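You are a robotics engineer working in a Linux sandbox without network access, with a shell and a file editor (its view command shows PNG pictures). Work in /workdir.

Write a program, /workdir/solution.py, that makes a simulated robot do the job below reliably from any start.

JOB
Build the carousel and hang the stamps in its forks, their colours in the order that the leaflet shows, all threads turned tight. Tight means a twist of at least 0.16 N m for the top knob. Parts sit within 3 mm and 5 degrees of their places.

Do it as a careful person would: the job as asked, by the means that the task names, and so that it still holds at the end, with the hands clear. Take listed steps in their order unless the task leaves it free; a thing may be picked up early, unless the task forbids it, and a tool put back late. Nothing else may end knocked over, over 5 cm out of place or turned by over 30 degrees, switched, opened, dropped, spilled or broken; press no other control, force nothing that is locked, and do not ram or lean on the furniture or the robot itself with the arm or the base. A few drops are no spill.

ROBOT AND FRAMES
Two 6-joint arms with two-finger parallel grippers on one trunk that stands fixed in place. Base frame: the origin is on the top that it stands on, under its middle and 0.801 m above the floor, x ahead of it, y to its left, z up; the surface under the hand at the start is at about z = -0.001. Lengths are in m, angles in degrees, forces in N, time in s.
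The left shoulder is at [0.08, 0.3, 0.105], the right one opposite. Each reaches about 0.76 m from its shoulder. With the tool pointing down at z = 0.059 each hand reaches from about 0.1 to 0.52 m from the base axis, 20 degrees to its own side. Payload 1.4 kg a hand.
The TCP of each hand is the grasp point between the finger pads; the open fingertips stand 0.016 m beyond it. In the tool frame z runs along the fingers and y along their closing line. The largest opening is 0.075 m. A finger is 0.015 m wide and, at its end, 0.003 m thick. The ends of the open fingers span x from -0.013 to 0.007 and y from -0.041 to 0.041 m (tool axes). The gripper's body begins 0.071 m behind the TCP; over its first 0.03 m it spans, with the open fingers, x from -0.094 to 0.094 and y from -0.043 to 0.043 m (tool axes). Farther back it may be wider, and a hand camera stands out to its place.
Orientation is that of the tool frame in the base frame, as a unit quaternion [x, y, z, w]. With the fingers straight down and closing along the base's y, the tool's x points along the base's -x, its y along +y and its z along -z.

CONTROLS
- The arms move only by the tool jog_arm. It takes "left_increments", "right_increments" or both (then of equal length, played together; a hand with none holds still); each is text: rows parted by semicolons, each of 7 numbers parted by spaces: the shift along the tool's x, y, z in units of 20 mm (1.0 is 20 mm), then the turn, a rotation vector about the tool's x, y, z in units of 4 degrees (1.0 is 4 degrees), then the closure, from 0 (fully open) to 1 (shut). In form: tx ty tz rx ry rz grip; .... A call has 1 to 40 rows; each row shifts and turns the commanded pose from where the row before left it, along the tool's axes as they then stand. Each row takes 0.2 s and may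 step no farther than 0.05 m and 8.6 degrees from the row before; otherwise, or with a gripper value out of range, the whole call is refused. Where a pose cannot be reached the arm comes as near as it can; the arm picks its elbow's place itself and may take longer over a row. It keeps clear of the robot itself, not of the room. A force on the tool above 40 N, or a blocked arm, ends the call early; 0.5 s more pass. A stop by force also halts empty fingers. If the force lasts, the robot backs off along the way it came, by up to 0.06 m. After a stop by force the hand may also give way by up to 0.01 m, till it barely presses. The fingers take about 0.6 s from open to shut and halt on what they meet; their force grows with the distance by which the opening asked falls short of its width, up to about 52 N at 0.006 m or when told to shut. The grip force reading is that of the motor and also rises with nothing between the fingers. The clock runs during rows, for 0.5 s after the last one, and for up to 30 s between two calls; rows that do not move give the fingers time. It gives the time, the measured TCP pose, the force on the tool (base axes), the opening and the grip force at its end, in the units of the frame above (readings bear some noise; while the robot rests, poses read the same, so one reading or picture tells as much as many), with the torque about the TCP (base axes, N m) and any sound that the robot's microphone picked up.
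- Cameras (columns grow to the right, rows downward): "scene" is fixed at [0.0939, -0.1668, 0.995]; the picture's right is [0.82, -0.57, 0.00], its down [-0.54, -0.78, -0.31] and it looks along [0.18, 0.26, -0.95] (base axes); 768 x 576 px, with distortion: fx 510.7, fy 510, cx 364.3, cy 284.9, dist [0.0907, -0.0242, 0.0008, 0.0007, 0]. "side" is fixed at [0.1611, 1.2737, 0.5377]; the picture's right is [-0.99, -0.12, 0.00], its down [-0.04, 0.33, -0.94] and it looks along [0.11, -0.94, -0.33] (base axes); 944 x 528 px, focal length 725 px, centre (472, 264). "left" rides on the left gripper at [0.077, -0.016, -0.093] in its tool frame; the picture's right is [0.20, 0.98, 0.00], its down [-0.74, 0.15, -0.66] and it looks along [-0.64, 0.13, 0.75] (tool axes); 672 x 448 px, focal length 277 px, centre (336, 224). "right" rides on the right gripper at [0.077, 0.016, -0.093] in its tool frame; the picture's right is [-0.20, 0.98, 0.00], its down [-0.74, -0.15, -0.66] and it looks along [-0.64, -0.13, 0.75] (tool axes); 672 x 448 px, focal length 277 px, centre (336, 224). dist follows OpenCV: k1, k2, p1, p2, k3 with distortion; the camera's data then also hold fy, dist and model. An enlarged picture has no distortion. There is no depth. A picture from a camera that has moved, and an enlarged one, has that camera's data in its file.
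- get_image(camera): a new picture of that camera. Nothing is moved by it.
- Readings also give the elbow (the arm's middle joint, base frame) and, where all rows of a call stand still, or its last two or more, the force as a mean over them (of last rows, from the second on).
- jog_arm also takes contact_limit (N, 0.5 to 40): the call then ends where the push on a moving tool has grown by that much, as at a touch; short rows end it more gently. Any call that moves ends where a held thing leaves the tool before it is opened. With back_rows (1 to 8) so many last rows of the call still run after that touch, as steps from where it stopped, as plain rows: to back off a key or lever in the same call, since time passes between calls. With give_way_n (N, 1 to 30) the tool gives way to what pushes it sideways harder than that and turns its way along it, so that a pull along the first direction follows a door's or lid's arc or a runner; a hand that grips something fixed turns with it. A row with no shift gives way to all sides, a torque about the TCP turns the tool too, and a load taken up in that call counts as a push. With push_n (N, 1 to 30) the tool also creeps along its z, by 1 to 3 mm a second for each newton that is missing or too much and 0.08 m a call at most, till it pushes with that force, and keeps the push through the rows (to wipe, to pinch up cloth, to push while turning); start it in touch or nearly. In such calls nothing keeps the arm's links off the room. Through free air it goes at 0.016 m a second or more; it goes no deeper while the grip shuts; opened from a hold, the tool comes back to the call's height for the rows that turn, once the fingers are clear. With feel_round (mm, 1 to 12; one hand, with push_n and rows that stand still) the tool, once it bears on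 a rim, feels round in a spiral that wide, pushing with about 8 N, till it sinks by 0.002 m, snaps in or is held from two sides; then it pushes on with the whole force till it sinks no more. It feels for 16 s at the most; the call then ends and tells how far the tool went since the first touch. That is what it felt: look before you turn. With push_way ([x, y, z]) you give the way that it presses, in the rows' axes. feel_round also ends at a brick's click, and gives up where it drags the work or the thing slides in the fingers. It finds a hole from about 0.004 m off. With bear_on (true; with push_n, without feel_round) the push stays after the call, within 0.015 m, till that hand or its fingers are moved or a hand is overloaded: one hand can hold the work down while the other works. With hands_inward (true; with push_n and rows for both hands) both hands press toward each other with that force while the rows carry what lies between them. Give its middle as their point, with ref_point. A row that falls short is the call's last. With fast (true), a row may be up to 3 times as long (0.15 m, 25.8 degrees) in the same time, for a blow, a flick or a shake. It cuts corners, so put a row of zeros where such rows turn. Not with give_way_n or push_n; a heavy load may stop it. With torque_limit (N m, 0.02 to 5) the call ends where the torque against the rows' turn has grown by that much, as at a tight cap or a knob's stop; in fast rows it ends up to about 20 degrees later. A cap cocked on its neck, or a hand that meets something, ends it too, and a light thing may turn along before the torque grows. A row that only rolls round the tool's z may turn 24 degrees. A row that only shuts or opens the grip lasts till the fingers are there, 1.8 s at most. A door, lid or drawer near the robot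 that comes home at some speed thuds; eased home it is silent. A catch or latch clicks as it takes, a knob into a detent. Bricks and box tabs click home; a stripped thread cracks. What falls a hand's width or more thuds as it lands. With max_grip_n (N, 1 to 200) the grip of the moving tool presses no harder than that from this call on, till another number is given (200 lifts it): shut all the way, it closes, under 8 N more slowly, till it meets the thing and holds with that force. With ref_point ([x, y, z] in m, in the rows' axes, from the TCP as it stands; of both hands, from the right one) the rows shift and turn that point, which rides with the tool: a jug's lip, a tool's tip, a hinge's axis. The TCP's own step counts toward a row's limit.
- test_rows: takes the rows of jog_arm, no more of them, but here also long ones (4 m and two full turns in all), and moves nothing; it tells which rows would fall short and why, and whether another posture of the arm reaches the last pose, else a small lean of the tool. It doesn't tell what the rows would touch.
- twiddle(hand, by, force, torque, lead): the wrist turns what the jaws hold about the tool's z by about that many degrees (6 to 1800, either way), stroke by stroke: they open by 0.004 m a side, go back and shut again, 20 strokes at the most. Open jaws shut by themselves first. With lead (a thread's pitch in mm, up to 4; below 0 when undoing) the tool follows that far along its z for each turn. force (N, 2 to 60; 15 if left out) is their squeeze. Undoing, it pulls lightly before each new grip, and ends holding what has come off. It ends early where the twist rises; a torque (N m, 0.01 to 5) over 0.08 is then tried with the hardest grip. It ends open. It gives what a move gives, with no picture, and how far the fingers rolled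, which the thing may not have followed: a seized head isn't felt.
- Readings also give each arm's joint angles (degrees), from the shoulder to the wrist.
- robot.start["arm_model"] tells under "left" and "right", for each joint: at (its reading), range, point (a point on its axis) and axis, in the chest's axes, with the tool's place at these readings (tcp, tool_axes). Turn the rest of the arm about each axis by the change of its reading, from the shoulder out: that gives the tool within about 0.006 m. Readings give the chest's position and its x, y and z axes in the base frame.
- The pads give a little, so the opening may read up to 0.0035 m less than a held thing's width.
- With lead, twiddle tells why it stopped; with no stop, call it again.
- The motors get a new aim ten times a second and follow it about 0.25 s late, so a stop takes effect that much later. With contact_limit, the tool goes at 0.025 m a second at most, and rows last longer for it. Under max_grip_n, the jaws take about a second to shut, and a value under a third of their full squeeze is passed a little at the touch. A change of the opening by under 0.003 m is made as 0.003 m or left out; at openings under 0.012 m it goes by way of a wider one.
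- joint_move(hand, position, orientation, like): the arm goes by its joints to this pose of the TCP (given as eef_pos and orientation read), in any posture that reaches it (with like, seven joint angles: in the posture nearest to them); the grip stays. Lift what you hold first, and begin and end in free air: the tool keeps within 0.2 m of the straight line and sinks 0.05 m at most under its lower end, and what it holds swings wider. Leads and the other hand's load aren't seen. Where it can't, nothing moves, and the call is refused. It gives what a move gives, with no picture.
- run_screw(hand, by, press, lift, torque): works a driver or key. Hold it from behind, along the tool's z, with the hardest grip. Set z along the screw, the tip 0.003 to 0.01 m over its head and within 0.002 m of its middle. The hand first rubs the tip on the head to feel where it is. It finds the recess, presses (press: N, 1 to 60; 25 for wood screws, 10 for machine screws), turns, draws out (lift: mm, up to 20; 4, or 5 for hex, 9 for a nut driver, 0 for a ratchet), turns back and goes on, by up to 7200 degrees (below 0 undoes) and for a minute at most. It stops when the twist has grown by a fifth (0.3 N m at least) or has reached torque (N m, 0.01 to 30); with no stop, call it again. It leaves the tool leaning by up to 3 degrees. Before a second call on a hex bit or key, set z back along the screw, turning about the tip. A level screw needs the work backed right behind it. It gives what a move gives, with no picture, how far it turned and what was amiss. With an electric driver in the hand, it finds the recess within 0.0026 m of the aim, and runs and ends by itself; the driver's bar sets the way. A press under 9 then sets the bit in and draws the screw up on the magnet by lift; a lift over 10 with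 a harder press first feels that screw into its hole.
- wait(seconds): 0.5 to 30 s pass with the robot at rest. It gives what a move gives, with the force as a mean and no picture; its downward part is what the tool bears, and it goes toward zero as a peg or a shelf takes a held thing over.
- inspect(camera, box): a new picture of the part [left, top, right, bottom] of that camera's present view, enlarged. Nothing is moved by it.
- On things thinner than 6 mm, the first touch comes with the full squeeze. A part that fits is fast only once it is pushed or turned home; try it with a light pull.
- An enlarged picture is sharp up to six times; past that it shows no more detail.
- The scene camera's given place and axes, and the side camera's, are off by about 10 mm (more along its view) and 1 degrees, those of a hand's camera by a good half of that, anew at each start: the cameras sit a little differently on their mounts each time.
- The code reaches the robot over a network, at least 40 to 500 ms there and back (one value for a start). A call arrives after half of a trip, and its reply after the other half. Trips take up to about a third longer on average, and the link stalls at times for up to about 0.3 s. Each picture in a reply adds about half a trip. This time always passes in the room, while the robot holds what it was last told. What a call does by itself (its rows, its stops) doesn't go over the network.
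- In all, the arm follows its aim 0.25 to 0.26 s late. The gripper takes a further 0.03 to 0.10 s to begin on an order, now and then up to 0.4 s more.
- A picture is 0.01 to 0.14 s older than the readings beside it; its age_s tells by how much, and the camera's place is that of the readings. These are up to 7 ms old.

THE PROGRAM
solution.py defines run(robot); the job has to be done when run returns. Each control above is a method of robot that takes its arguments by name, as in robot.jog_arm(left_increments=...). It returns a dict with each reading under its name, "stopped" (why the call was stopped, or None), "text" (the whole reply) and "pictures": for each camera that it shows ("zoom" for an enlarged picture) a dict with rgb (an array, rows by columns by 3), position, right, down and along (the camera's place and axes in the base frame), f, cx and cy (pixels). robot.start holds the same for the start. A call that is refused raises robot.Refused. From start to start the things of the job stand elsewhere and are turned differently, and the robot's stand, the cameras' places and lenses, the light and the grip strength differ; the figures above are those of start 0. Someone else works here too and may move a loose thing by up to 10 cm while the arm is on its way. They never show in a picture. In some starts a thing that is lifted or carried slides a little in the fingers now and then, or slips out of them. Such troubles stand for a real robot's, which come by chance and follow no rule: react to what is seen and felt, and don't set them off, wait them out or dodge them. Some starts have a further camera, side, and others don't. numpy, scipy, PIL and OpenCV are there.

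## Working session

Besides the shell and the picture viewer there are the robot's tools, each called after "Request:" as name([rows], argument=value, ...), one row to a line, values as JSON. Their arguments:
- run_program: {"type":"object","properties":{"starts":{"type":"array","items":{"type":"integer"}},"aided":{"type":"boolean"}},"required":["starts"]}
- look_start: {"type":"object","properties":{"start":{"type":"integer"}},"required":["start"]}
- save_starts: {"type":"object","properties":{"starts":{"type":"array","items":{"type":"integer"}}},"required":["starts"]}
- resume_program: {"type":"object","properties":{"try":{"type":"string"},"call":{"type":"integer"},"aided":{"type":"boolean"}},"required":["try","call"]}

Start 0 reads:
time_s: 0.0
left_eef_pos: [0.3991, 0.2972, 0.1146]
left_orientation: [-0.002, 1.0, -0.002, 0.004]
left_contact_force: [0.3, -0.8, 0.5]
left_torque: [-0.03, -0.02, 0.02]
left_width: 0.075
left_grasp_force: 0.0
left_joint angles: [0.3, 24.5, 0.0, 77.0, 78.1, 89.7, 0.5]
left_elbow: [0.19, 0.2992, 0.3448]
right_eef_pos: [0.3977, -0.2974, 0.131]
right_orientation: [0.002, 1.0, 0.002, 0.0]
right_contact_force: [-2.1, 0.4, -0.6]
right_torque: [0.04, 0.05, 0.0]
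right_width: 0.075
right_grasp_force: 0.1
right_joint angles: [0.2, 24.8, 0.0, 72.8, 82.4, 89.7, 0.5]
right_elbow: [0.1912, -0.2989, 0.345]
chest position: [0.0, 0.0, 0.105]
chest axes: [[1.0, 0.0, 0.0], [0.0, 1.0, 0.0], [0.0, 0.0, 1.0]]
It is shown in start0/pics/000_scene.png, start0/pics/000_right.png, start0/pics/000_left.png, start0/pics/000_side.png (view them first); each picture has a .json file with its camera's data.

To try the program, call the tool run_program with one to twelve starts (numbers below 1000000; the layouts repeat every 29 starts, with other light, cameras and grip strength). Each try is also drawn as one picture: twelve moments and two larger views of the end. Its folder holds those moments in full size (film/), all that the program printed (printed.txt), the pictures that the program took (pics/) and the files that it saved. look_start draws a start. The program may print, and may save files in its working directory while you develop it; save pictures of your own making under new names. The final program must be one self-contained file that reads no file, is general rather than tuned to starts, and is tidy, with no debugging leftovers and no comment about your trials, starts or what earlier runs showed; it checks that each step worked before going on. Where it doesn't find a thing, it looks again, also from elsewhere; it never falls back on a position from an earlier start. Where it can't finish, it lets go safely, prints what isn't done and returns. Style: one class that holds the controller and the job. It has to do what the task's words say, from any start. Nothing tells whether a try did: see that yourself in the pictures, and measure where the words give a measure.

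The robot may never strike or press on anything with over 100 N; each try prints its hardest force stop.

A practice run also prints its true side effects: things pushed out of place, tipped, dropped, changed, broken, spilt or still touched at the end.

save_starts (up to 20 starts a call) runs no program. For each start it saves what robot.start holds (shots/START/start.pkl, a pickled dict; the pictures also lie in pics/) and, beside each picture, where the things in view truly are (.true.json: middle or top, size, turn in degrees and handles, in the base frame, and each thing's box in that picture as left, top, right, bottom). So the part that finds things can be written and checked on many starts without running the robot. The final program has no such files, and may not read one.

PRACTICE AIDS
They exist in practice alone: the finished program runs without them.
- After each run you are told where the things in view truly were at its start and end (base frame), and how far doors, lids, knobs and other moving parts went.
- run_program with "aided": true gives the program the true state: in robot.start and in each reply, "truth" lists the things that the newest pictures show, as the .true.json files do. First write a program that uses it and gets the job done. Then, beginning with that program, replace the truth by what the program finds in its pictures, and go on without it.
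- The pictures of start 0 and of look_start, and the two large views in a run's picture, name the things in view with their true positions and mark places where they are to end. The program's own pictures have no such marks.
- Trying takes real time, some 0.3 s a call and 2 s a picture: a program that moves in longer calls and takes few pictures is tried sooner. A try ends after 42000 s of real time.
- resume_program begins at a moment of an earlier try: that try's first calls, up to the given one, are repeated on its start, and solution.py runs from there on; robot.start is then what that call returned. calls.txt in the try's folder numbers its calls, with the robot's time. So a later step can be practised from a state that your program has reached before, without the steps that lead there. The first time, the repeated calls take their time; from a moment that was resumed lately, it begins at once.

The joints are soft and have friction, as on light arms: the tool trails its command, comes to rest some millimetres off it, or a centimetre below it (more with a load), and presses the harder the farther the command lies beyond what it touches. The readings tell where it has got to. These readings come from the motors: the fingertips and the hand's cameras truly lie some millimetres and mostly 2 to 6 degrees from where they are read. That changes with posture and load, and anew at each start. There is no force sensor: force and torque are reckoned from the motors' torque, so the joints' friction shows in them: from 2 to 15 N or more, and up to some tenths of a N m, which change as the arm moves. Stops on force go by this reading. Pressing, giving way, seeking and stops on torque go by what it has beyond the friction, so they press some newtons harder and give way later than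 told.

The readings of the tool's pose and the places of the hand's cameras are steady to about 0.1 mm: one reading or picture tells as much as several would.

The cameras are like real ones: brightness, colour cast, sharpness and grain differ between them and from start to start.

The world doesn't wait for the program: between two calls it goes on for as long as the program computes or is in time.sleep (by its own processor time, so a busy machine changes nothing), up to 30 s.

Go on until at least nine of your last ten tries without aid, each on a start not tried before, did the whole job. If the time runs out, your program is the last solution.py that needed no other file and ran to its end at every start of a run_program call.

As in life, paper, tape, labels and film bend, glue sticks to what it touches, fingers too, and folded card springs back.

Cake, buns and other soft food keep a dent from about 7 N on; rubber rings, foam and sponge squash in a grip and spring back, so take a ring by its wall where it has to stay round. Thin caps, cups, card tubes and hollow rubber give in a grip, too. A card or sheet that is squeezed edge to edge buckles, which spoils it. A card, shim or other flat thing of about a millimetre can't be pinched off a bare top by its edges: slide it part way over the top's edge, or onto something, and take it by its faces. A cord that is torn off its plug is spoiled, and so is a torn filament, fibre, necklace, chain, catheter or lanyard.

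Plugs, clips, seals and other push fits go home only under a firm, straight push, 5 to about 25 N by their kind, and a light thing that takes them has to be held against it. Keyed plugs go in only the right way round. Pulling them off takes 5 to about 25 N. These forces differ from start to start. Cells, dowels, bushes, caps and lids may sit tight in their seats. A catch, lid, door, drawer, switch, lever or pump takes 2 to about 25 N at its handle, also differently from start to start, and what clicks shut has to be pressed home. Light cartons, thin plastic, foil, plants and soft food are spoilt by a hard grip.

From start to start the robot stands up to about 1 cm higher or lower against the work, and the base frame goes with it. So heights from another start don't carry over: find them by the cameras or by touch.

```bash
cd /workdir; ls -laR . | head -50; cat start0/pics/*.json; nproc; free -g; python3 -c "import sys, cv2, numpy, scipy; print(sys.version, cv2.__version__, numpy.__version__, scipy.__version__)"
```

```text
.:
total 16
drwxr-xr-x  4 agent agent 4096 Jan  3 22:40 .
drwxr-xr-x 22 root  root  4096 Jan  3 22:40 ..
drwxr-xr-x  2 agent agent 4096 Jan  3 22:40 pics
drwxr-xr-x  3 agent agent 4096 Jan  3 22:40 start0

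./pics:
total 8
drwxr-xr-x 2 agent agent 4096 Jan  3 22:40 .
drwxr-xr-x 4 agent agent 4096 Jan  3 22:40 ..

./start0:
total 12
drwxr-xr-x 3 agent agent 4096 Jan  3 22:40 .
drwxr-xr-x 4 agent agent 4096 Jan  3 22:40 ..
drwxr-xr-x 2 agent agent 4096 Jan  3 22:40 pics

./start0/pics:
total 2128
drwxr-xr-x 2 agent agent   4096 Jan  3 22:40 .
drwxr-xr-x 3 agent agent   4096 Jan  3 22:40 ..
-rw-r--r-- 1 agent agent    196 Jan  1  1970 000_left.json
-rw-r--r-- 1 agent agent 395400 Jan  1  1970 000_left.png
-rw-r--r-- 1 agent agent    198 Jan  1  1970 000_right.json
-rw-r--r-- 1 agent agent 371953 Jan  1  1970 000_right.png
-rw-r--r-- 1 agent agent    276 Jan  1  1970 000_scene.json
-rw-r--r-- 1 agent agent 680451 Jan  1  1970 000_scene.png
-rw-r--r-- 1 agent agent    196 Jan  1  1970 000_side.json
-rw-r--r-- 1 agent agent 697363 Jan  1  1970 000_side.png
{"position": [0.3208, 0.2812, 0.2085], "right": [-0.2071, 0.9783, -0.007], "down": [0.7339, 0.16, 0.6601], "along": [0.6469, 0.1316, -0.7511], "f": 276.8, "cx": 336.0, "cy": 224.0, "age_s": 0.046}{"position": [0.3208, -0.2812, 0.2258], "right": [0.207, 0.9784, 0.0043], "down": [0.7385, -0.159, 0.6553], "along": [0.6417, -0.1324, -0.7554], "f": 276.8, "cx": 336.0, "cy": 224.0, "age_s": 0.023}{"position": [0.0939, -0.1668, 0.995], "right": [0.8223, -0.5691, 0.0], "down": [-0.5403, -0.7807, -0.3139], "along": [0.1787, 0.2581, -0.9494], "f": 510.7, "cx": 364.3, "cy": 284.9, "fy": 510.0, "dist": [0.0907, -0.0242, 0.0008, 0.0007, 0], "model": "radial", "age_s": 0.114}{"position": [0.1611, 1.2737, 0.5377], "right": [-0.9929, -0.1188, 0.0], "down": [-0.0395, 0.33, -0.9432], "along": [0.112, -0.9365, -0.3323], "f": 725.3, "cx": 472.0, "cy": 264.0, "age_s": 0.086}2
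               total        used        free      shared  buff/cache   available
Mem:               3           0           3           0           0           3
Swap:              0           0           0
3.13.15 (main, Aug  5 2026, 12:25:43) [GCC 15.3.0] 4.12.0 2.3.5 1.16.1
```

View /workdir/start0/pics/000_scene.png

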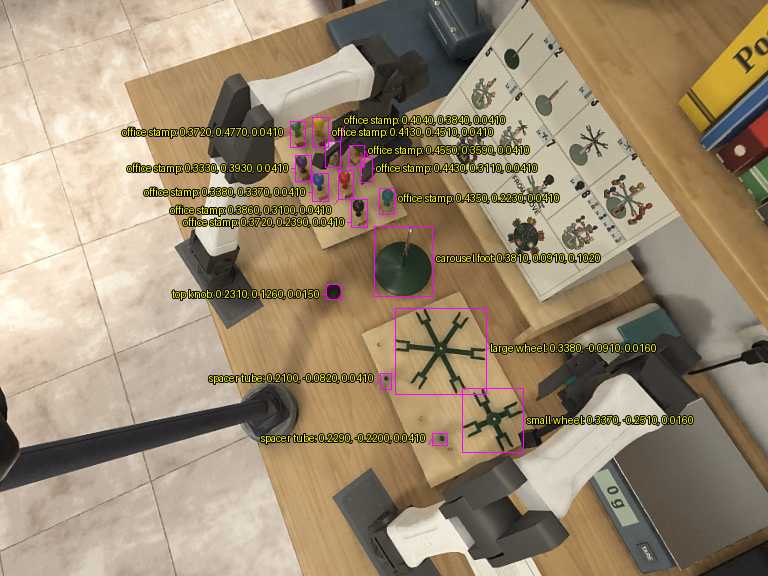

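View /workdir/start0/pics/000_right.png

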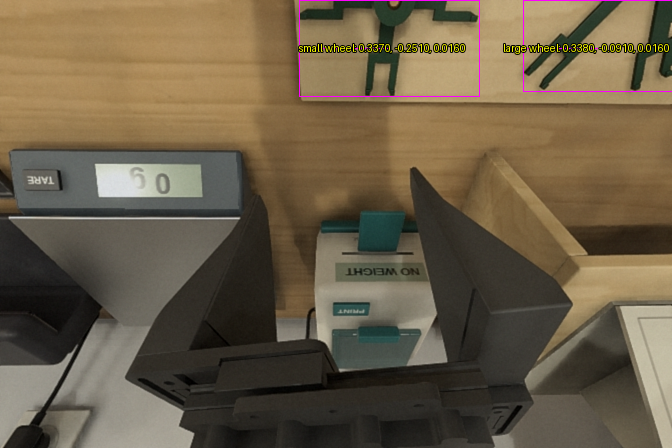

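View /workdir/start0/pics/000_left.png

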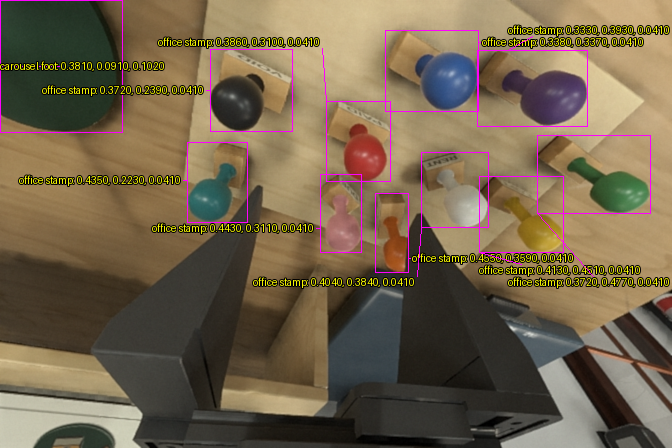

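View /workdir/start0/pics/000_side.png

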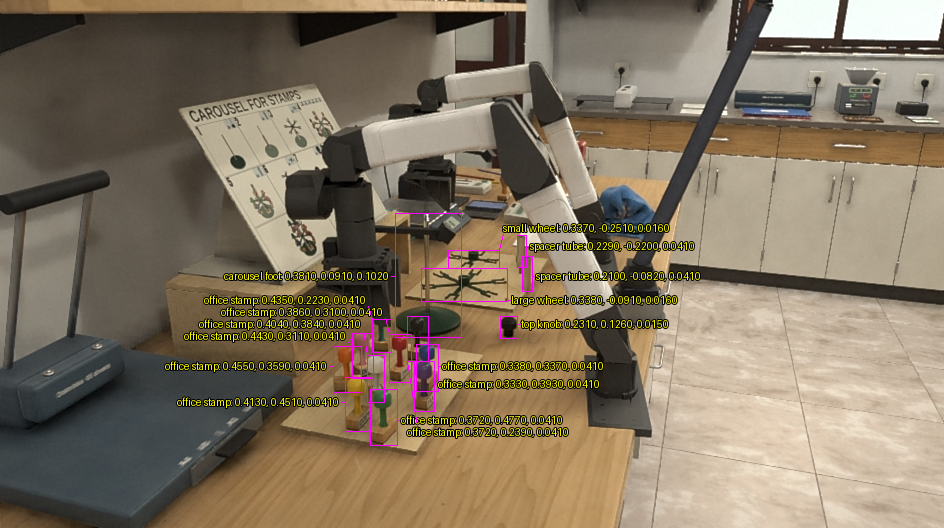

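Request:
save_starts(starts=[0,1,2,3,4,5,6,7,8,9,10,11,12,13,14])

```text
shots/0: start.pkl, pics/000_scene.true.json, pics/000_right.true.json, pics/000_left.true.json, pics/000_side.true.json
shots/1: start.pkl, pics/000_scene.true.json, pics/000_right.true.json, pics/000_left.true.json, pics/000_side.true.json
start 2: the simulator could not run this start; take another
shots/3: start.pkl, pics/000_scene.true.json, pics/000_right.true.json, pics/000_left.true.json, pics/000_side.true.json
shots/4: start.pkl, pics/000_scene.true.json, pics/000_right.true.json, pics/000_left.true.json, pics/000_side.true.json
shots/5: start.pkl, pics/000_scene.true.json, pics/000_right.true.json, pics/000_left.true.json, pics/000_side.true.json
shots/6: start.pkl, pics/000_scene.true.json, pics/000_right.true.json, pics/000_left.true.json, pics/000_side.true.json
shots/7: start.pkl, pics/000_scene.true.json, pics/000_right.true.json, pics/000_left.true.json, pics/000_side.true.json
shots/8: start.pkl, pics/000_scene.true.json, pics/000_right.true.json, pics/000_left.true.json, pics/000_side.true.json
shots/9: start.pkl, pics/000_scene.true.json, pics/000_right.true.json, pics/000_left.true.json, pics/000_side.true.json
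shots/10: start.pkl, pics/000_scene.true.json, pics/000_right.true.json, pics/000_left.true.json, pics/000_side.true.json
shots/11: start.pkl, pics/000_scene.true.json, pics/000_right.true.json, pics/000_left.true.json, pics/000_side.true.json
shots/12: start.pkl, pics/000_scene.true.json, pics/000_right.true.json, pics/000_left.true.json, pics/000_side.true.json
shots/13: start.pkl, pics/000_scene.true.json, pics/000_right.true.json, pics/000_left.true.json, pics/000_side.true.json
shots/14: start.pkl, pics/000_scene.true.json, pics/000_right.true.json, pics/000_left.true.json, pics/000_side.true.json
```

```bash
cd /workdir; cat > solution.py <<'EOF'
import numpy as np
def run(robot):
    print({k:(v if k not in ('pictures',) else list(v)) for k,v in robot.start.items()})
    print(dir(robot))
    r=robot.inspect(camera="scene", box=[420,0,690,310])
    print({k:(v if k not in ('pictures',) else {a:{c:(d if c!='rgb' else d.shape) for c,d in b.items()} for a,b in v.items()}) for k,v in r.items()})
    robot.inspect(camera="scene", box=[450,20,580,150])
    robot.inspect(camera="scene", box=[530,100,670,240])
    robot.inspect(camera="scene", box=[480,160,610,300])
    robot.inspect(camera="scene", box=[430,100,560,230])
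    robot.inspect(camera="scene", box=[360,290,540,480])
    robot.inspect(camera="side", box=[170,70,400,290])
    robot.inspect(camera="side", box=[380,200,550,350])
    robot.inspect(camera="side", box=[310,310,470,450])
EOF
```

```text
(no output)
```

Request:
run_program(starts=[0], aided=true)

```text
start 0: the program ran to its end; ended at 3 s after 9 calls; force stops 0; side effects: none; picture: runs/002_start0/film.png
truly, at the start (base frame, m): carousel foot middle [0.381, 0.091, 0.102], turned 78.0 degrees; spacer tube middle [0.21, -0.082, 0.041], turned -9.0 degrees; large wheel middle [0.338, -0.091, 0.016], turned -101.0 degrees; office stamp middle [0.386, 0.31, 0.041], turned -101.0 degrees; office stamp middle [0.455, 0.359, 0.041], turned 15.0 degrees; office stamp middle [0.413, 0.451, 0.041], turned -101.0 degrees; office stamp middle [0.372, 0.477, 0.041], turned 75.0 degrees; office stamp middle [0.338, 0.337, 0.041], turned 78.0 degrees; office stamp middle [0.372, 0.239, 0.041], turned -101.0 degrees; spacer tube middle [0.229, -0.22, 0.041], turned -63.0 degrees; small wheel middle [0.337, -0.251, 0.016], turned -101.0 degrees; office stamp middle [0.404, 0.384, 0.041], turned -59.0 degrees; office stamp middle [0.333, 0.393, 0.041], turned -101.0 degrees; office stamp middle [0.435, 0.223, 0.041], turned -4.0 degrees; office stamp middle [0.443, 0.311, 0.041], turned -128.0 degrees; top knob middle [0.231, 0.126, 0.015], turned 153.0 degrees
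truly, at the end (base frame, m): carousel foot middle [0.381, 0.091, 0.102], turned 78.0 degrees; spacer tube middle [0.21, -0.082, 0.041], turned -9.0 degrees; large wheel middle [0.338, -0.091, 0.016], turned -101.0 degrees; office stamp middle [0.386, 0.31, 0.041], turned -101.0 degrees; office stamp middle [0.455, 0.359, 0.041], turned 15.0 degrees; office stamp middle [0.413, 0.451, 0.041], turned -101.0 degrees; office stamp middle [0.372, 0.477, 0.041], turned 75.0 degrees; office stamp middle [0.338, 0.337, 0.041], turned 78.0 degrees; office stamp middle [0.372, 0.239, 0.041], turned -101.0 degrees; spacer tube middle [0.229, -0.22, 0.041], turned -63.0 degrees; small wheel middle [0.337, -0.251, 0.016], turned -101.0 degrees; office stamp middle [0.404, 0.384, 0.041], turned -59.0 degrees; office stamp middle [0.333, 0.393, 0.041], turned -101.0 degrees; office stamp middle [0.435, 0.223, 0.041], turned -4.0 degrees; office stamp middle [0.443, 0.311, 0.041], turned -128.0 degrees; top knob middle [0.231, 0.126, 0.015], turned 153.0 degrees
yaw': 78.0, 'tilt': 0, 'foot_top_z': [-0.001, 0.205]}, {'name': 'spacer tube', 'centre': [0.21, -0.082, 0.041], 'size': [0.018, 0.018, 0.068], 'yaw': -9.0, 'tilt': 0, 'foot_top_z': [0.007, 0.075]}, {'name': 'large wheel', 'centre': [0.338, -0.091, 0.016], 'size': [0.176, 0.163, 0.018], 'yaw': -101.0, 'tilt': 0, 'foot_top_z': [0.007, 0.025]}, {'name': 'office stamp', 'centre': [0.386, 0.31, 0.041], 'size': [0.04, 0.024, 0.068], 'yaw': -101.0, 'tilt': 0, 'foot_top_z': [0.007, 0.075]}, {'name': 'office stamp', 'centre': [0.455, 0.359, 0.041], 'size': [0.04, 0.024, 0.068], 'yaw': 15.0, 'tilt': 0, 'foot_top_z': [0.007, 0.075]}, {'name': 'office stamp', 'centre': [0.413, 0.451, 0.041], 'size': [0.04, 0.024, 0.068], 'yaw': -101.0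, 'tilt': 0, 'foot_top_z': [0.007, 0.075]}, {'name': 'office stamp', 'centre': [0.372, 0.477, 0.041], 'size': [0.04, 0.024, 0.068], 'yaw': 75.0, 'tilt': 0, 'foot_top_z': [0.007, 0.075]}, {'name': 'office stamp', 'centre': [0.338, 0.337, 0.041], 'size': [0.04, 0.024, 0.068], 'yaw': 78.0, 'tilt': 0, 'foot_top_z': [0.007, 0.075]}, {'name': 'office stamp', 'centre': [0.372, 0.239, 0.041], 'size': [0.04, 0.024, 0.068], 'yaw': -101.0, 'tilt': 0, 'foot_top_z': [0.007, 0.075]}, {'name': 'spacer tube', 'centre': [0.229, -0.22, 0.041], 'size': [0.018, 0.018, 0.068], 'yaw': -63.0, 'tilt': 0, 'foot_top_z': [0.007, 0.075]}, {'name': 'small wheel', 'centre': [0.337, -0.251, 0.016], 'size': [0.114, 0.114, 0.018], 'yaw': -101.0, 'tilt': 0, 'foot_top_z': [0.007, 0.025]}, {'name': 'office stamp', 'centre': [0.404, 0.384, 0.041], 'size': [0.028, 0.024, 0.068], 'yaw': -59.0, 'tilt': 0, 'foot_top_z': [0.007, 0.075]}, {'name': 'office stamp', 'centre': [0.333, 0.393, 0.041], 'size': [0.028, 0.024, 0.068], 'yaw': -101.0, 'tilt': 0, 'foot_top_z': [0.007, 0.075]}, {'name': 'office stamp', 'centre': [0.435, 0.223, 0.041], 'size': [0.028, 0.024, 0.068], 'yaw': -4.0, 'tilt': 0, 'foot_top_z': [0.007, 0.075]}, {'name': 'office stamp', 'centre': [0.443, 0.311, 0.041], 'size': [0.028, 0.024, 0.068], 'yaw': -128.0, 'tilt': 0, 'foot_top_z': [0.007, 0.075]}, {'name': 'top knob', 'centre': [0.231, 0.126, 0.015], 'size': [0.03, 0.03, 0.033], 'yaw': 153.0, 'tilt': 0, 'foot_top_z': [-0.001, 0.032]}], 'pictures': {'zoom': {'position': array([ 0.0939, -0.1668,  0.995 ]), 'right': array([ 0.8223, -0.5691,  0.    ]), 'down': array([-0.5403, -0.7807, -0.3139]), 'along': array([ 0.1787,  0.2581, -0.9494]), 'f': 969.2, 'cx': 33.2, 'cy': 528.3, 'age_s': 0.085, 'rgb': (576, 768, 3)}}}
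```

```bash
cd /workdir; ls -R runs | head -60; head -c 7000 runs/002_start0/printed.txt; echo; cat runs/002_start0/calls.txt; cat shots/0/pics/000_scene.true.json | head -c 3000
```

```text
runs:
002_start0

runs/002_start0:
calls.txt
film
film.png
pics
printed.txt
solution.py

runs/002_start0/film:
00_0s.png
01_0s.png
02_0s.png
03_0s.png
04_0s.png
05_0s.png
06_3s.png
07_3s.png
08_3s.png
09_3s.png
10_3s.png
11_3s.png

runs/002_start0/pics:
000_left.json
000_left.png
000_right.json
000_right.png
000_scene.json
000_scene.png
000_side.json
000_side.png
001_zoom.json
001_zoom.png
002_zoom.json
002_zoom.png
003_zoom.json
003_zoom.png
004_zoom.json
004_zoom.png
005_zoom.json
005_zoom.png
006_zoom.json
006_zoom.png
007_zoom.json
007_zoom.png
008_zoom.json
008_zoom.png
009_zoom.json
009_zoom.png
{'stopped': None, 'text': 'time_s: 0.0\nleft_eef_pos: [0.3991, 0.2972, 0.1146]\nleft_orientation: [-0.002, 1.0, -0.002, 0.004]\nleft_contact_force: [0.3, -0.8, 0.5]\nleft_torque: [-0.03, -0.02, 0.02]\nleft_width: 0.075\nleft_grasp_force: 0.0\nleft_joint angles: [0.3, 24.5, 0.0, 77.0, 78.1, 89.7, 0.5]\nleft_elbow: [0.19, 0.2992, 0.3448]\nright_eef_pos: [0.3977, -0.2974, 0.131]\nright_orientation: [0.002, 1.0, 0.002, 0.0]\nright_contact_force: [-2.1, 0.4, -0.6]\nright_torque: [0.04, 0.05, 0.0]\nright_width: 0.075\nright_grasp_force: 0.1\nright_joint angles: [0.2, 24.8, 0.0, 72.8, 82.4, 89.7, 0.5]\nright_elbow: [0.1912, -0.2989, 0.345]\nchest position: [0.0, 0.0, 0.105]\nchest axes: [[1.0, 0.0, 0.0], [0.0, 1.0, 0.0], [0.0, 0.0, 1.0]]', 'time_s': 0.0, 'left_eef_pos': [0.3991, 0.2972, 0.1146], 'left_orientation': [-0.002, 1.0, -0.002, 0.004], 'left_contact_force': [0.3, -0.8, 0.5], 'left_torque': [-0.03, -0.02, 0.02], 'left_width': 0.075, 'left_grasp_force': 0.0, 'left_joint angles': [0.3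, 24.5, 0.0, 77.0, 78.1, 89.7, 0.5], 'left_elbow': [0.19, 0.2992, 0.3448], 'right_eef_pos': [0.3977, -0.2974, 0.131], 'right_orientation': [0.002, 1.0, 0.002, 0.0], 'right_contact_force': [-2.1, 0.4, -0.6], 'right_torque': [0.04, 0.05, 0.0], 'right_width': 0.075, 'right_grasp_force': 0.1, 'right_joint angles': [0.2, 24.8, 0.0, 72.8, 82.4, 89.7, 0.5], 'right_elbow': [0.1912, -0.2989, 0.345], 'chest position': [0.0, 0.0, 0.105], 'chest axes': [[1.0, 0.0, 0.0], [0.0, 1.0, 0.0], [0.0, 0.0, 1.0]], 'truth': [{'name': 'carousel foot', 'centre': [0.381, 0.091, 0.102], 'size': [0.12, 0.12, 0.207], 'yaw': 78.0, 'tilt': 0, 'foot_top_z': [-0.001, 0.205]}, {'name': 'spacer tube', 'centre': [0.21, -0.082, 0.041], 'size': [0.018, 0.018, 0.068], 'yaw': -9.0, 'tilt': 0, 'foot_top_z': [0.007, 0.075]}, {'name': 'large wheel', 'centre': [0.338, -0.091, 0.016], 'size': [0.176, 0.163, 0.018], 'yaw': -101.0, 'tilt': 0, 'foot_top_z': [0.007, 0.025]}, {'name': 'office stamp', 'centre': [0.386, 0.31, 0.041], 'size': [0.04, 0.024, 0.068], 'yaw': -101.0, 'tilt': 0, 'foot_top_z': [0.007, 0.075]}, {'name': 'office stamp', 'centre': [0.455, 0.359, 0.041], 'size': [0.04, 0.024, 0.068], 'yaw': 15.0, 'tilt': 0, 'foot_top_z': [0.007, 0.075]}, {'name': 'office stamp', 'centre': [0.413, 0.451, 0.041], 'size': [0.04, 0.024, 0.068], 'yaw': -101.0, 'tilt': 0, 'foot_top_z': [0.007, 0.075]}, {'name': 'office stamp', 'centre': [0.372, 0.477, 0.041], 'size': [0.04, 0.024, 0.068], 'yaw': 75.0, 'tilt': 0, 'foot_top_z': [0.007, 0.075]}, {'name': 'office stamp', 'centre': [0.338, 0.337, 0.041], 'size': [0.04, 0.024, 0.068], 'yaw': 78.0, 'tilt': 0, 'foot_top_z': [0.007, 0.075]}, {'name': 'office stamp', 'centre': [0.372, 0.239, 0.041], 'size': [0.04, 0.024, 0.068], 'yaw': -101.0, 'tilt': 0, 'foot_top_z': [0.007, 0.075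]}, {'name': 'spacer tube', 'centre': [0.229, -0.22, 0.041], 'size': [0.018, 0.018, 0.068], 'yaw': -63.0, 'tilt': 0, 'foot_top_z': [0.007, 0.075]}, {'name': 'small wheel', 'centre': [0.337, -0.251, 0.016], 'size': [0.114, 0.114, 0.018], 'yaw': -101.0, 'tilt': 0, 'foot_top_z': [0.007, 0.025]}, {'name': 'office stamp', 'centre': [0.404, 0.384, 0.041], 'size': [0.028, 0.024, 0.068], 'yaw': -59.0, 'tilt': 0, 'foot_top_z': [0.007, 0.075]}, {'name': 'office stamp', 'centre': [0.333, 0.393, 0.041], 'size': [0.028, 0.024, 0.068], 'yaw': -101.0, 'tilt': 0, 'foot_top_z': [0.007, 0.075]}, {'name': 'office stamp', 'centre': [0.435, 0.223, 0.041], 'size': [0.028, 0.024, 0.068], 'yaw': -4.0, 'tilt': 0, 'foot_top_z': [0.007, 0.075]}, {'name': 'office stamp', 'centre': [0.443, 0.311, 0.041], 'size': [0.028, 0.024, 0.068], 'yaw': -128.0, 'tilt': 0, 'foot_top_z': [0.007, 0.075]}, {'name': 'top knob', 'centre': [0.231, 0.126, 0.015], 'size': [0.03, 0.03, 0.033], 'yaw': 153.0, 'tilt': 0, 'foot_top_z': [-0.001, 0.032]}], 'pictures': ['scene', 'right', 'left', 'side'], 'arm_model': {'left': {'at': [0.27, 24.51, 0.0, 77.0, 78.12, 89.73, 0.53], 'range': [[-148.0, 173.0], [-88.0, 118.0], [0.0, 0.0], [2.0, 175.0], [-88.0, 88.0], [2.0, 178.0], [-118.0, 118.0]], 'point': [[0.06, 0.3, -0.0409], [0.08, 0.2999, 0.0], [0.08, 0.2999, 0.0], [0.1895, 0.2994, 0.2403], [0.4416, 0.2982, 0.2502], [0.4815, 0.298, 0.1764], [0.4423, 0.298, 0.1409]], 'axis': [[0.0, 0.0, -1.0], [0.0047, 1.0, 0.0], [0.0, 0.0, 0.0], [0.0047, 1.0, 0.0], [0.0047, 1.0, 0.0], [1.0, -0.0047, 0.0066], [-0.0065, 0.0048, 1.0]], 'slides': [False, False, False, False, False, False, False], 'tcp': [0.3991, 0.2972, 0.0096], 'tool_axes': [[-1.0, -0.0046, -0.0065], [-0.0045, 1.0, -0.0048], [0.0065, -0.0048, -1.0]]}, 'right': {'at': [0.24, 24.84,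 0.0, 72.8, 82.37, 89.69, 0.48], 'range': [[-148.0, 173.0], [-88.0, 118.0], [0.0, 0.0], [2.0, 175.0], [-88.0, 88.0], [2.0, 178.0], [-118.0, 118.0]], 'point': [[0.06, -0.3, -0.0409], [0.08, -0.2999, 0.0], [0.08, -0.2999, 0.0], [0.1909, -0.2994, 0.2396], [0.4417, -0.2984, 0.2665], [0.4812, -0.2982, 0.1925], [0.4417, -0.2982, 0.1572]], 'axis': [[0.0, 0.0, 1.0], [-0.0043, 1.0, 0.0], [0.0, 0.0, 0.0], [-0.0043, 1.0, 0.0], [-0.0043, 1.0, 0.0], [-1.0, -0.0043, 0.0001], [-0.0002, 0.0054, -1.0]], 'slides': [False, False, False, False, False, False, False], 'tcp': [0.3977, -0.2973, 0.0262], 'tool_axes': [[-1.0, 0.004, 0.0002], [0.004, 1.0, 0.0054], [-0.0002, 0.0054, -1.0]]}}}
['Refused', '__class__', '__copy__', '__deepcopy__', '__delattr__', '__dict__', '__dir__', '__doc__', '__eq__', '__firstlineno__', '__format__', '__ge__', '__getattr__', '__getattribute__', '__getstate__', '__gt__', '__hash__', '__init__', '__init_subclass__', '__le__', '__lt__', '__module__', '__ne__', '__new__', '__reduce__', '__reduce_ex__', '__repr__', '__setattr__', '__sizeof__', '__static_attributes__', '__str__', '__subclasshook__', '__weakref__', '_answer', '_n', 'start']
{'stopped': None, 'text': '1.90 times; it has an f, cx and cy of its own', '1.90 times; it has an f, cx and cy of its own': '', 'truth': [{'name': 'carousel foot', 'centre': [0.381, 0.091, 0.102], 'size': [0.12, 0.12, 0.207], 'yaw': 78.0, 'tilt': 0, 'foot_top_z': [-0.001, 0.205]}, {'name': 'spacer tube', 'centre': [0.21, -0.082, 0.041], 'size': [0.018, 0.018, 0.068], 'yaw': -9.0, 'tilt': 0, 'foot_top_z': [0.007, 0.075]}, {'name': 'large wheel', 'centre': [0.338, -0.091, 0.016], 'size': [0.176, 0.163, 0.018], 'yaw': -101.0, 'tilt': 0, 'foot_top_z': [0.007, 0.025]}, {'name': 'office stamp', 'centre': [0.386, 0.31, 0.041], 'size': [0.04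, 0.024, 0.068], 'yaw': -101.0, 'tilt': 0, 'foot_top_z': [0.007, 0.075]}, {'name': 'office stamp', 'centre': [0.455, 0.359, 0.041], 'size': [0.04, 0.024, 0.068], 'yaw': 15.0, 'tilt': 0, 'foot_top_z': [0.007, 0.075]}, {'name': 'office stamp', 'centre': [0.413, 0.451, 0.041], 'size': [0.04, 0.024, 0.068], 'yaw': -101.0, 'tilt': 0, 'foot_top_z': [0.007, 0.075]}, {'name': 'office stamp', 'centre': [0.372, 0.477, 0.041], 'size': [0.04, 0.024, 0.068], 'yaw': 75.0, 'tilt': 0, 'foot_top_z': [0.007, 0.075]}, {'name': 'office stamp', 'centre': [0.338, 0.337, 0.041], 'size': [0.04, 0.024, 0.068], 'yaw': 78
1 0.2 s inspect
2 0.5 s inspect
3 0.8 s inspect
4 1.1 s inspect
5 1.4 s inspect
6 1.7 s inspect
7 2.0 s inspect
8 2.4 s inspect
9 2.7 s inspect
{"time_s": 0.0, "things": [{"name": "carousel foot", "centre": [0.381, 0.091, 0.102], "size": [0.12, 0.12, 0.207], "yaw": 78.0, "tilt": 0, "foot_top_z": [-0.001, 0.205], "box": [374, 226, 432, 296]}, {"name": "spacer tube", "centre": [0.21, -0.082, 0.041], "size": [0.018, 0.018, 0.068], "yaw": -9.0, "tilt": 0, "foot_top_z": [0.007, 0.075], "box": [380, 373, 391, 389]}, {"name": "large wheel", "centre": [0.338, -0.091, 0.016], "size": [0.176, 0.163, 0.018], "yaw": -101.0, "tilt": 0, "foot_top_z": [0.007, 0.025], "box": [395, 308, 486, 394]}, {"name": "office stamp", "centre": [0.386, 0.31, 0.041], "size": [0.04, 0.024, 0.068], "yaw": -101.0, "tilt": 0, "foot_top_z": [0.007, 0.075], "box": [338, 170, 353, 199]}, {"name": "office stamp", "centre": [0.455, 0.359, 0.041], "size": [0.04, 0.024, 0.068], "yaw": 15.0, "tilt": 0, "foot_top_z": [0.007, 0.075], "box": [349, 145, 364, 166]}, {"name": "office stamp", "centre": [0.413, 0.451, 0.041], "size": [0.04, 0.024, 0.068], "yaw": -101.0, "tilt": 0, "foot_top_z": [0.007, 0.075], "box": [312, 117,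 328, 147]}, {"name": "office stamp", "centre": [0.372, 0.477, 0.041], "size": [0.04, 0.024, 0.068], "yaw": 75.0, "tilt": 0, "foot_top_z": [0.007, 0.075], "box": [290, 121, 305, 147]}, {"name": "office stamp", "centre": [0.338, 0.337, 0.041], "size": [0.04, 0.024, 0.068], "yaw": 78.0, "tilt": 0, "foot_top_z": [0.007, 0.075], "box": [312, 173, 328, 201]}, {"name": "office stamp", "centre": [0.372, 0.239, 0.041], "size": [0.04, 0.024, 0.068], "yaw": -101.0, "tilt": 0, "foot_top_z": [0.007, 0.075], "box": [351, 199, 367, 227]}, {"name": "spacer tube", "centre": [0.229, -0.22, 0.041], "size": [0.018, 0.018, 0.068], "yaw": -63.0, "tilt": 0, "foot_top_z": [0.007, 0.075], "box": [432, 433, 447, 445]}, {"name": "small wheel", "centre": [0.337, -0.251, 0.016], "size": [0.114, 0.114, 0.018], "yaw": -101.0, "tilt": 0, "foot_top_z": [0.007, 0.025], "box": [462, 388, 523, 452]}, {"name": "office stamp", "centre": [0.404, 0.384, 0.041], "size": [0.028, 0.024, 0.068], "yaw": -59.0, "tilt": 0, "foot_top_z": [0.007, 0.075], "box": [325, 141, 340, 167]}, {"name": "office stamp", "centre": [0.333, 0.393, 0.041], "size": [0.028, 0.024, 0.068], "yaw": -101.0, "tilt": 0, "foot_top_z": [0.007, 0.075], "box": [295, 155, 311, 181]}, {"name": "office stamp", "centre": [0.435, 0.223, 0.041], "size": [0.028, 0.024, 0.068], "yaw": -4.0, "tilt": 0, "foot_top_z": [0.007, 0.075], "box": [379, 188, 394, 214]}, {"name": "office stamp", "centre": [0.443, 0.311, 0.041], "size": [0.028, 0.024, 0.068], "yaw": -128.0, "tilt": 0, "foot_top_z": [0.007, 0.075], "box": [360, 157, 372, 182]}, {"name": "top knob", "centre": [0.231, 0.126, 0.015], "size": [0.03, 0.03, 0.033], "yaw": 153.0, "tilt": 0, "foot_top_z": [-0.001, 0.032], "box": [326, 284, 341, 299]}]}
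```

View /workdir/runs/002_start0/pics/001_zoom.png

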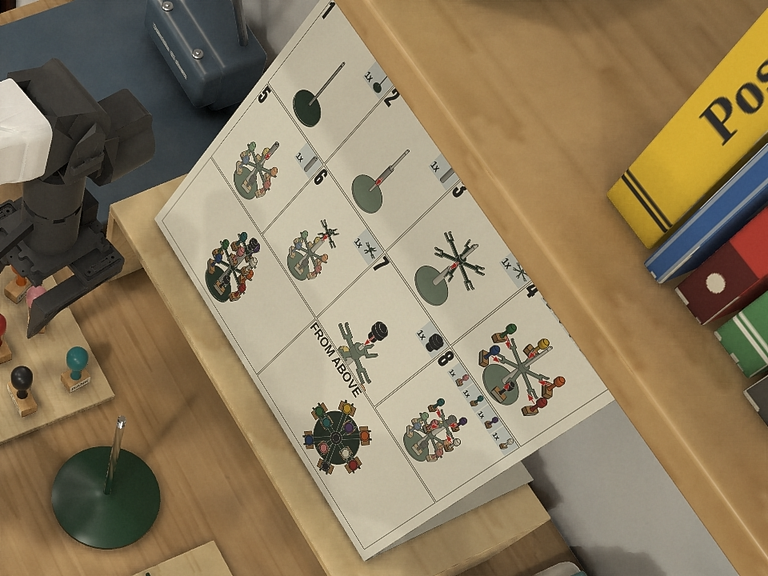

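View /workdir/runs/002_start0/pics/004_zoom.png

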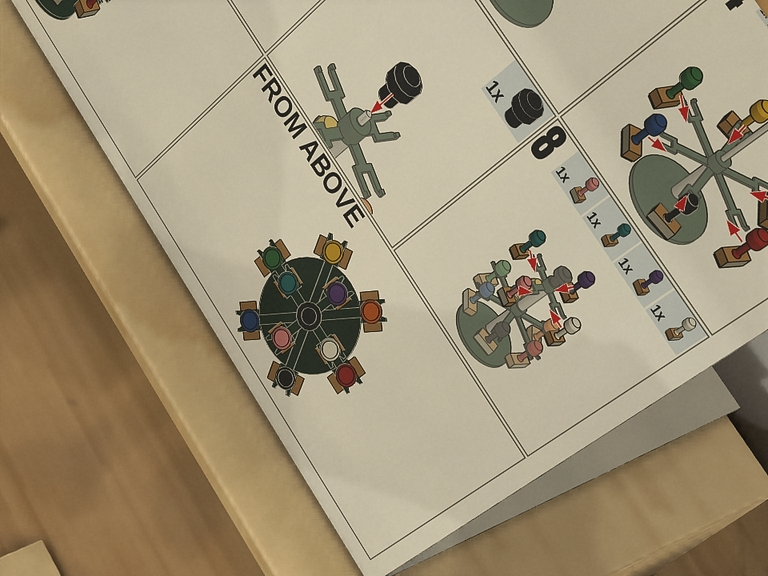

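View /workdir/runs/002_start0/pics/003_zoom.png

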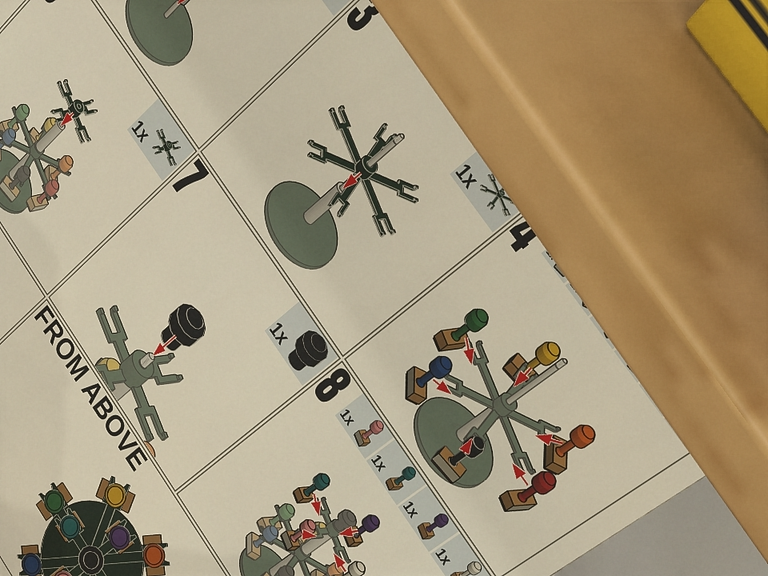

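View /workdir/runs/002_start0/pics/006_zoom.png

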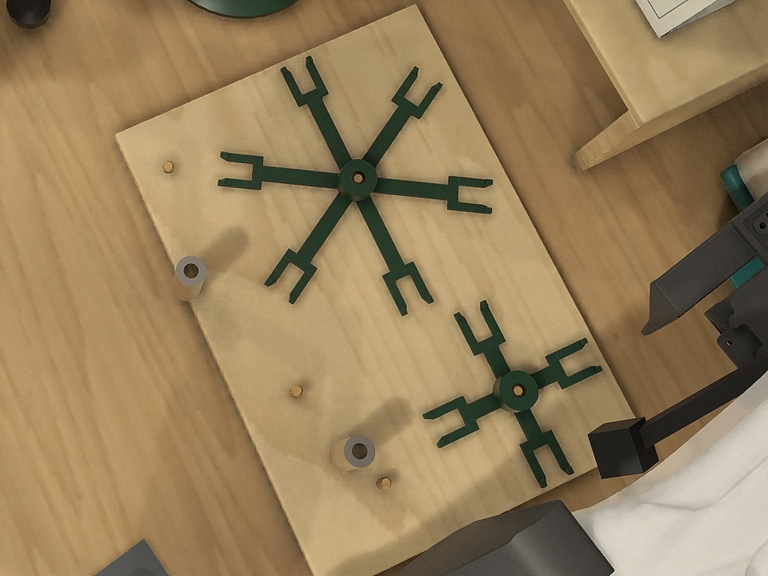

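View /workdir/runs/002_start0/pics/008_zoom.png

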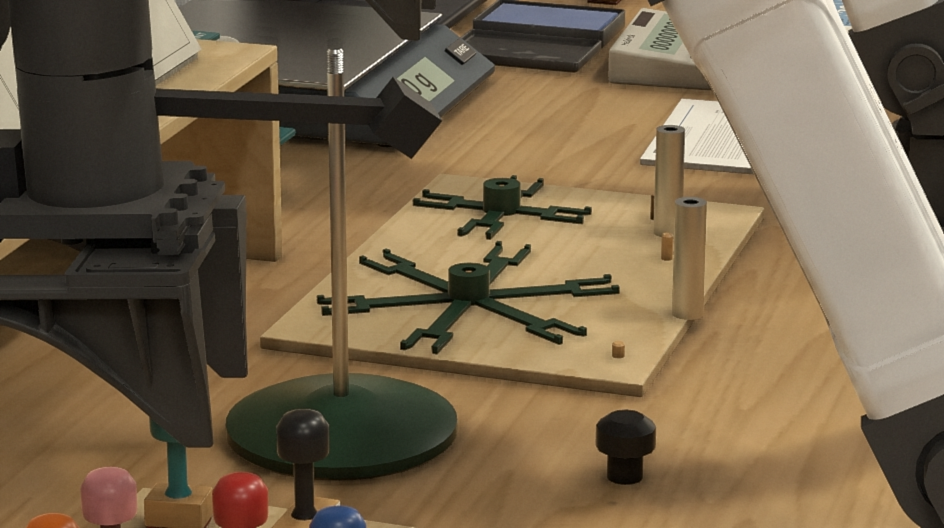

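View /workdir/runs/002_start0/pics/009_zoom.png

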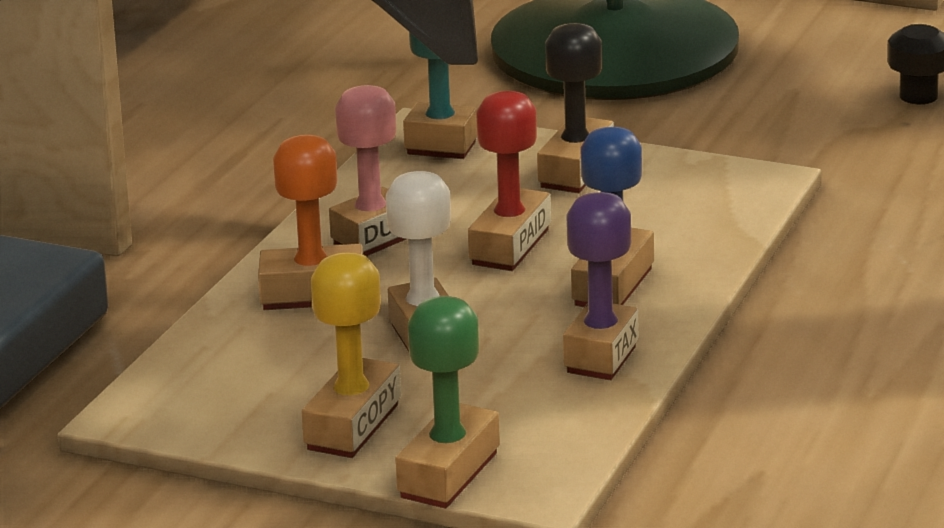

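View /workdir/runs/002_start0/film.png

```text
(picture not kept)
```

```bash
cd /workdir; mkdir -p dev; cat > dev/mont.py <<'EOF'
import sys, cv2, numpy as np
def mont(paths, out, cols=3, w=640, labels=None):
    ims=[]
    for i,p in enumerate(paths):
        im=cv2.imread(p) if isinstance(p,str) else p
        if im is None: continue
        h=int(im.shape[0]*w/im.shape[1]); im=cv2.resize(im,(w,h),interpolation=cv2.INTER_AREA if w<im.shape[1] else cv2.INTER_CUBIC)
        lab=labels[i] if labels else (p[-34:] if isinstance(p,str) else str(i))
        cv2.putText(im,lab,(3,14),0,0.45,(0,0,0),3);cv2.putText(im,lab,(3,14),0,0.45,(0,255,255),1)
        ims.append(im)
    H=max(i.shape[0] for i in ims)
    rows=(len(ims)+cols-1)//cols
    M=np.zeros((rows*H,cols*w,3),np.uint8)
    for i,im in enumerate(ims):
        M[i//cols*H:i//cols*H+im.shape[0],i%cols*w:(i%cols+1)*w]=im
    cv2.imwrite(out,M)
if __name__=="__main__":
    mont(sys.argv[4:],sys.argv[1],int(sys.argv[2]),int(sys.argv[3]))
EOF
python3 dev/mont.py dev/m1.png 3 640 shots/{1,3,4,5,6,7}/pics/000_scene.png;python3 dev/mont.py dev/m2.png 3 640 shots/{8,9,10,11,12,13}/pics/000_scene.png
python3 - <<'EOF'
import json,glob,pickle
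for s in [0,1]+list(range(3,15)):
    T={}
    for f in glob.glob(f'shots/{s}/pics/*.true.json'):
        for t in json.load(open(f))['things']:
            T[(t['name'],tuple(t['centre']))]=t
    st=pickle.load(open(f'shots/{s}/start.pkl','rb'))
    sc=st['pictures']['scene']
    print(s,list(st['pictures']),sc['position'],sc['along'],sc['f'],st['left_eef_pos'],st['right_eef_pos'],st['pictures']['left']['f'],st['pictures']['right']['f'])
    print('   ',' | '.join(f"{t['name'][:7]} {t['centre']} {t['size']} {t['yaw']}" for t in T.values() if t['name']!='office stamp'))
    S=[t for t in T.values() if t['name']=='office stamp']
    import numpy as np
    c=np.array([t['centre'] for t in S]); print('    stamps',len(S),c.min(0),c.max(0),set(tuple(t['size']) for t in S), 'mind %.3f'%min(np.linalg.norm(a-b) for i,a in enumerate(c) for b in c[:i]))
EOF
```

```text
0 ['scene', 'right', 'left', 'side'] [ 0.0939 -0.1668  0.995 ] [ 0.1787  0.2581 -0.9494] 510.7 [0.3991, 0.2972, 0.1146] [0.3977, -0.2974, 0.131] 276.8 276.8
    carouse [0.381, 0.091, 0.102] [0.12, 0.12, 0.207] 78.0 | spacer  [0.21, -0.082, 0.041] [0.018, 0.018, 0.068] -9.0 | large w [0.338, -0.091, 0.016] [0.176, 0.163, 0.018] -101.0 | spacer  [0.229, -0.22, 0.041] [0.018, 0.018, 0.068] -63.0 | small w [0.337, -0.251, 0.016] [0.114, 0.114, 0.018] -101.0 | top kno [0.231, 0.126, 0.015] [0.03, 0.03, 0.033] 153.0
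    stamps 10 [0.333 0.223 0.041] [0.455 0.477 0.041] {(0.028, 0.024, 0.068), (0.04, 0.024, 0.068)} mind 0.049
1 ['scene', 'right', 'left', 'side'] [0.1706 0.1438 1.0648] [ 0.2197 -0.1299 -0.9669] 658.4 [0.1585, 0.5392, 0.1318] [0.3985, -0.2976, 0.1306] 276.8 276.8
    carouse [0.384, 0.1, 0.102] [0.12, 0.12, 0.207] 168.0 | spacer  [0.169, -0.141, 0.033] [0.018, 0.018, 0.068] 38.0 | large w [0.339, -0.07, 0.016] [0.176, 0.163, 0.018] -100.0 | spacer  [0.261, -0.187, 0.041] [0.018, 0.018, 0.068] -132.0 | small w [0.34, -0.23, 0.016] [0.114, 0.114, 0.018] -100.0 | top kno [0.245, 0.138, 0.015] [0.03, 0.03, 0.033] -160.0
    stamps 10 [0.315 0.215 0.041] [0.478 0.472 0.041] {(0.028, 0.024, 0.068), (0.04, 0.024, 0.068)} mind 0.055
3 ['scene', 'right', 'left', 'side'] [ 0.0886 -0.0128  1.0725] [ 0.1317  0.1394 -0.9814] 453.5 [0.1873, 0.6265, 0.1208] [0.3989, -0.2971, 0.1307] 276.8 276.8
    carouse [0.325, 0.157, 0.098] [0.12, 0.12, 0.207] 77.0 | spacer  [0.22, -0.147, 0.029] [0.018, 0.018, 0.068] -100.0 | large w [0.35, -0.036, 0.012] [0.176, 0.163, 0.018] -85.0 | spacer  [0.245, -0.206, 0.037] [0.018, 0.018, 0.068] -151.0 | small w [0.385, -0.21, 0.012] [0.114, 0.114, 0.018] -155.0 | top kno [0.182, 0.15, 0.011] [0.03, 0.03, 0.033] -113.0
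    stamps 10 [0.204 0.284 0.037] [0.346 0.511 0.037] {(0.028, 0.024, 0.068), (0.04, 0.024, 0.068)} mind 0.050
4 ['scene', 'right', 'left', 'side'] [0.016  0.1214 1.0292] [ 0.2162 -0.2785 -0.9358] 623.9 [0.3987, 0.2974, 0.1331] [0.3979, -0.2974, 0.1308] 276.8 276.8
    carouse [0.303, -0.081, 0.098] [0.12, 0.12, 0.207] -110.0 | spacer  [0.153, -0.284, 0.036] [0.018, 0.018, 0.068] 95.0 | large w [0.283, -0.27, 0.011] [0.176, 0.163, 0.018] -106.0 | spacer  [0.156, -0.417, 0.036] [0.018, 0.018, 0.068] 92.0 | small w [0.269, -0.429, 0.011] [0.114, 0.114, 0.018] -106.0 | top kno [0.147, -0.127, 0.011] [0.03, 0.03, 0.033] -110.0
    stamps 10 [0.254 0.05  0.036] [0.44  0.276 0.036] {(0.028, 0.024, 0.068), (0.04, 0.024, 0.068)} mind 0.051
5 ['scene', 'right', 'left', 'side'] [ 0.0408 -0.1546  1.0458] [ 0.142   0.2787 -0.9498] 550.9 [0.159, 0.54, 0.1314] [0.3983, -0.2971, 0.131] 276.8 276.8
    carouse [0.273, 0.163, 0.101] [0.12, 0.12, 0.207] -161.0 | spacer  [0.1, -0.177, 0.032] [0.018, 0.018, 0.068] -93.0 | large w [0.265, -0.027, 0.015] [0.176, 0.163, 0.018] -90.0 | spacer  [0.201, -0.182, 0.04] [0.018, 0.018, 0.068] -99.0 | small w [0.294, -0.185, 0.015] [0.114, 0.114, 0.018] -90.0 | top kno [0.05, -0.156, 0.011] [0.03, 0.03, 0.033] 72.0
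    stamps 10 [0.165 0.3   0.04 ] [0.301 0.516 0.04 ] {(0.028, 0.024, 0.068), (0.04, 0.024, 0.068)} mind 0.046
6 ['scene', 'right', 'left', 'side'] [0.3085 0.4108 1.0004] [-0.1252 -0.3017 -0.9451] 512.7 [0.3981, 0.2972, 0.1322] [0.3983, -0.2976, 0.131] 276.8 276.8Traceback (most recent call last):
  File "<stdin>", line 10, in <module>
  File "<stdin>", line 10, in <genexpr>
KeyError: 'size'
```

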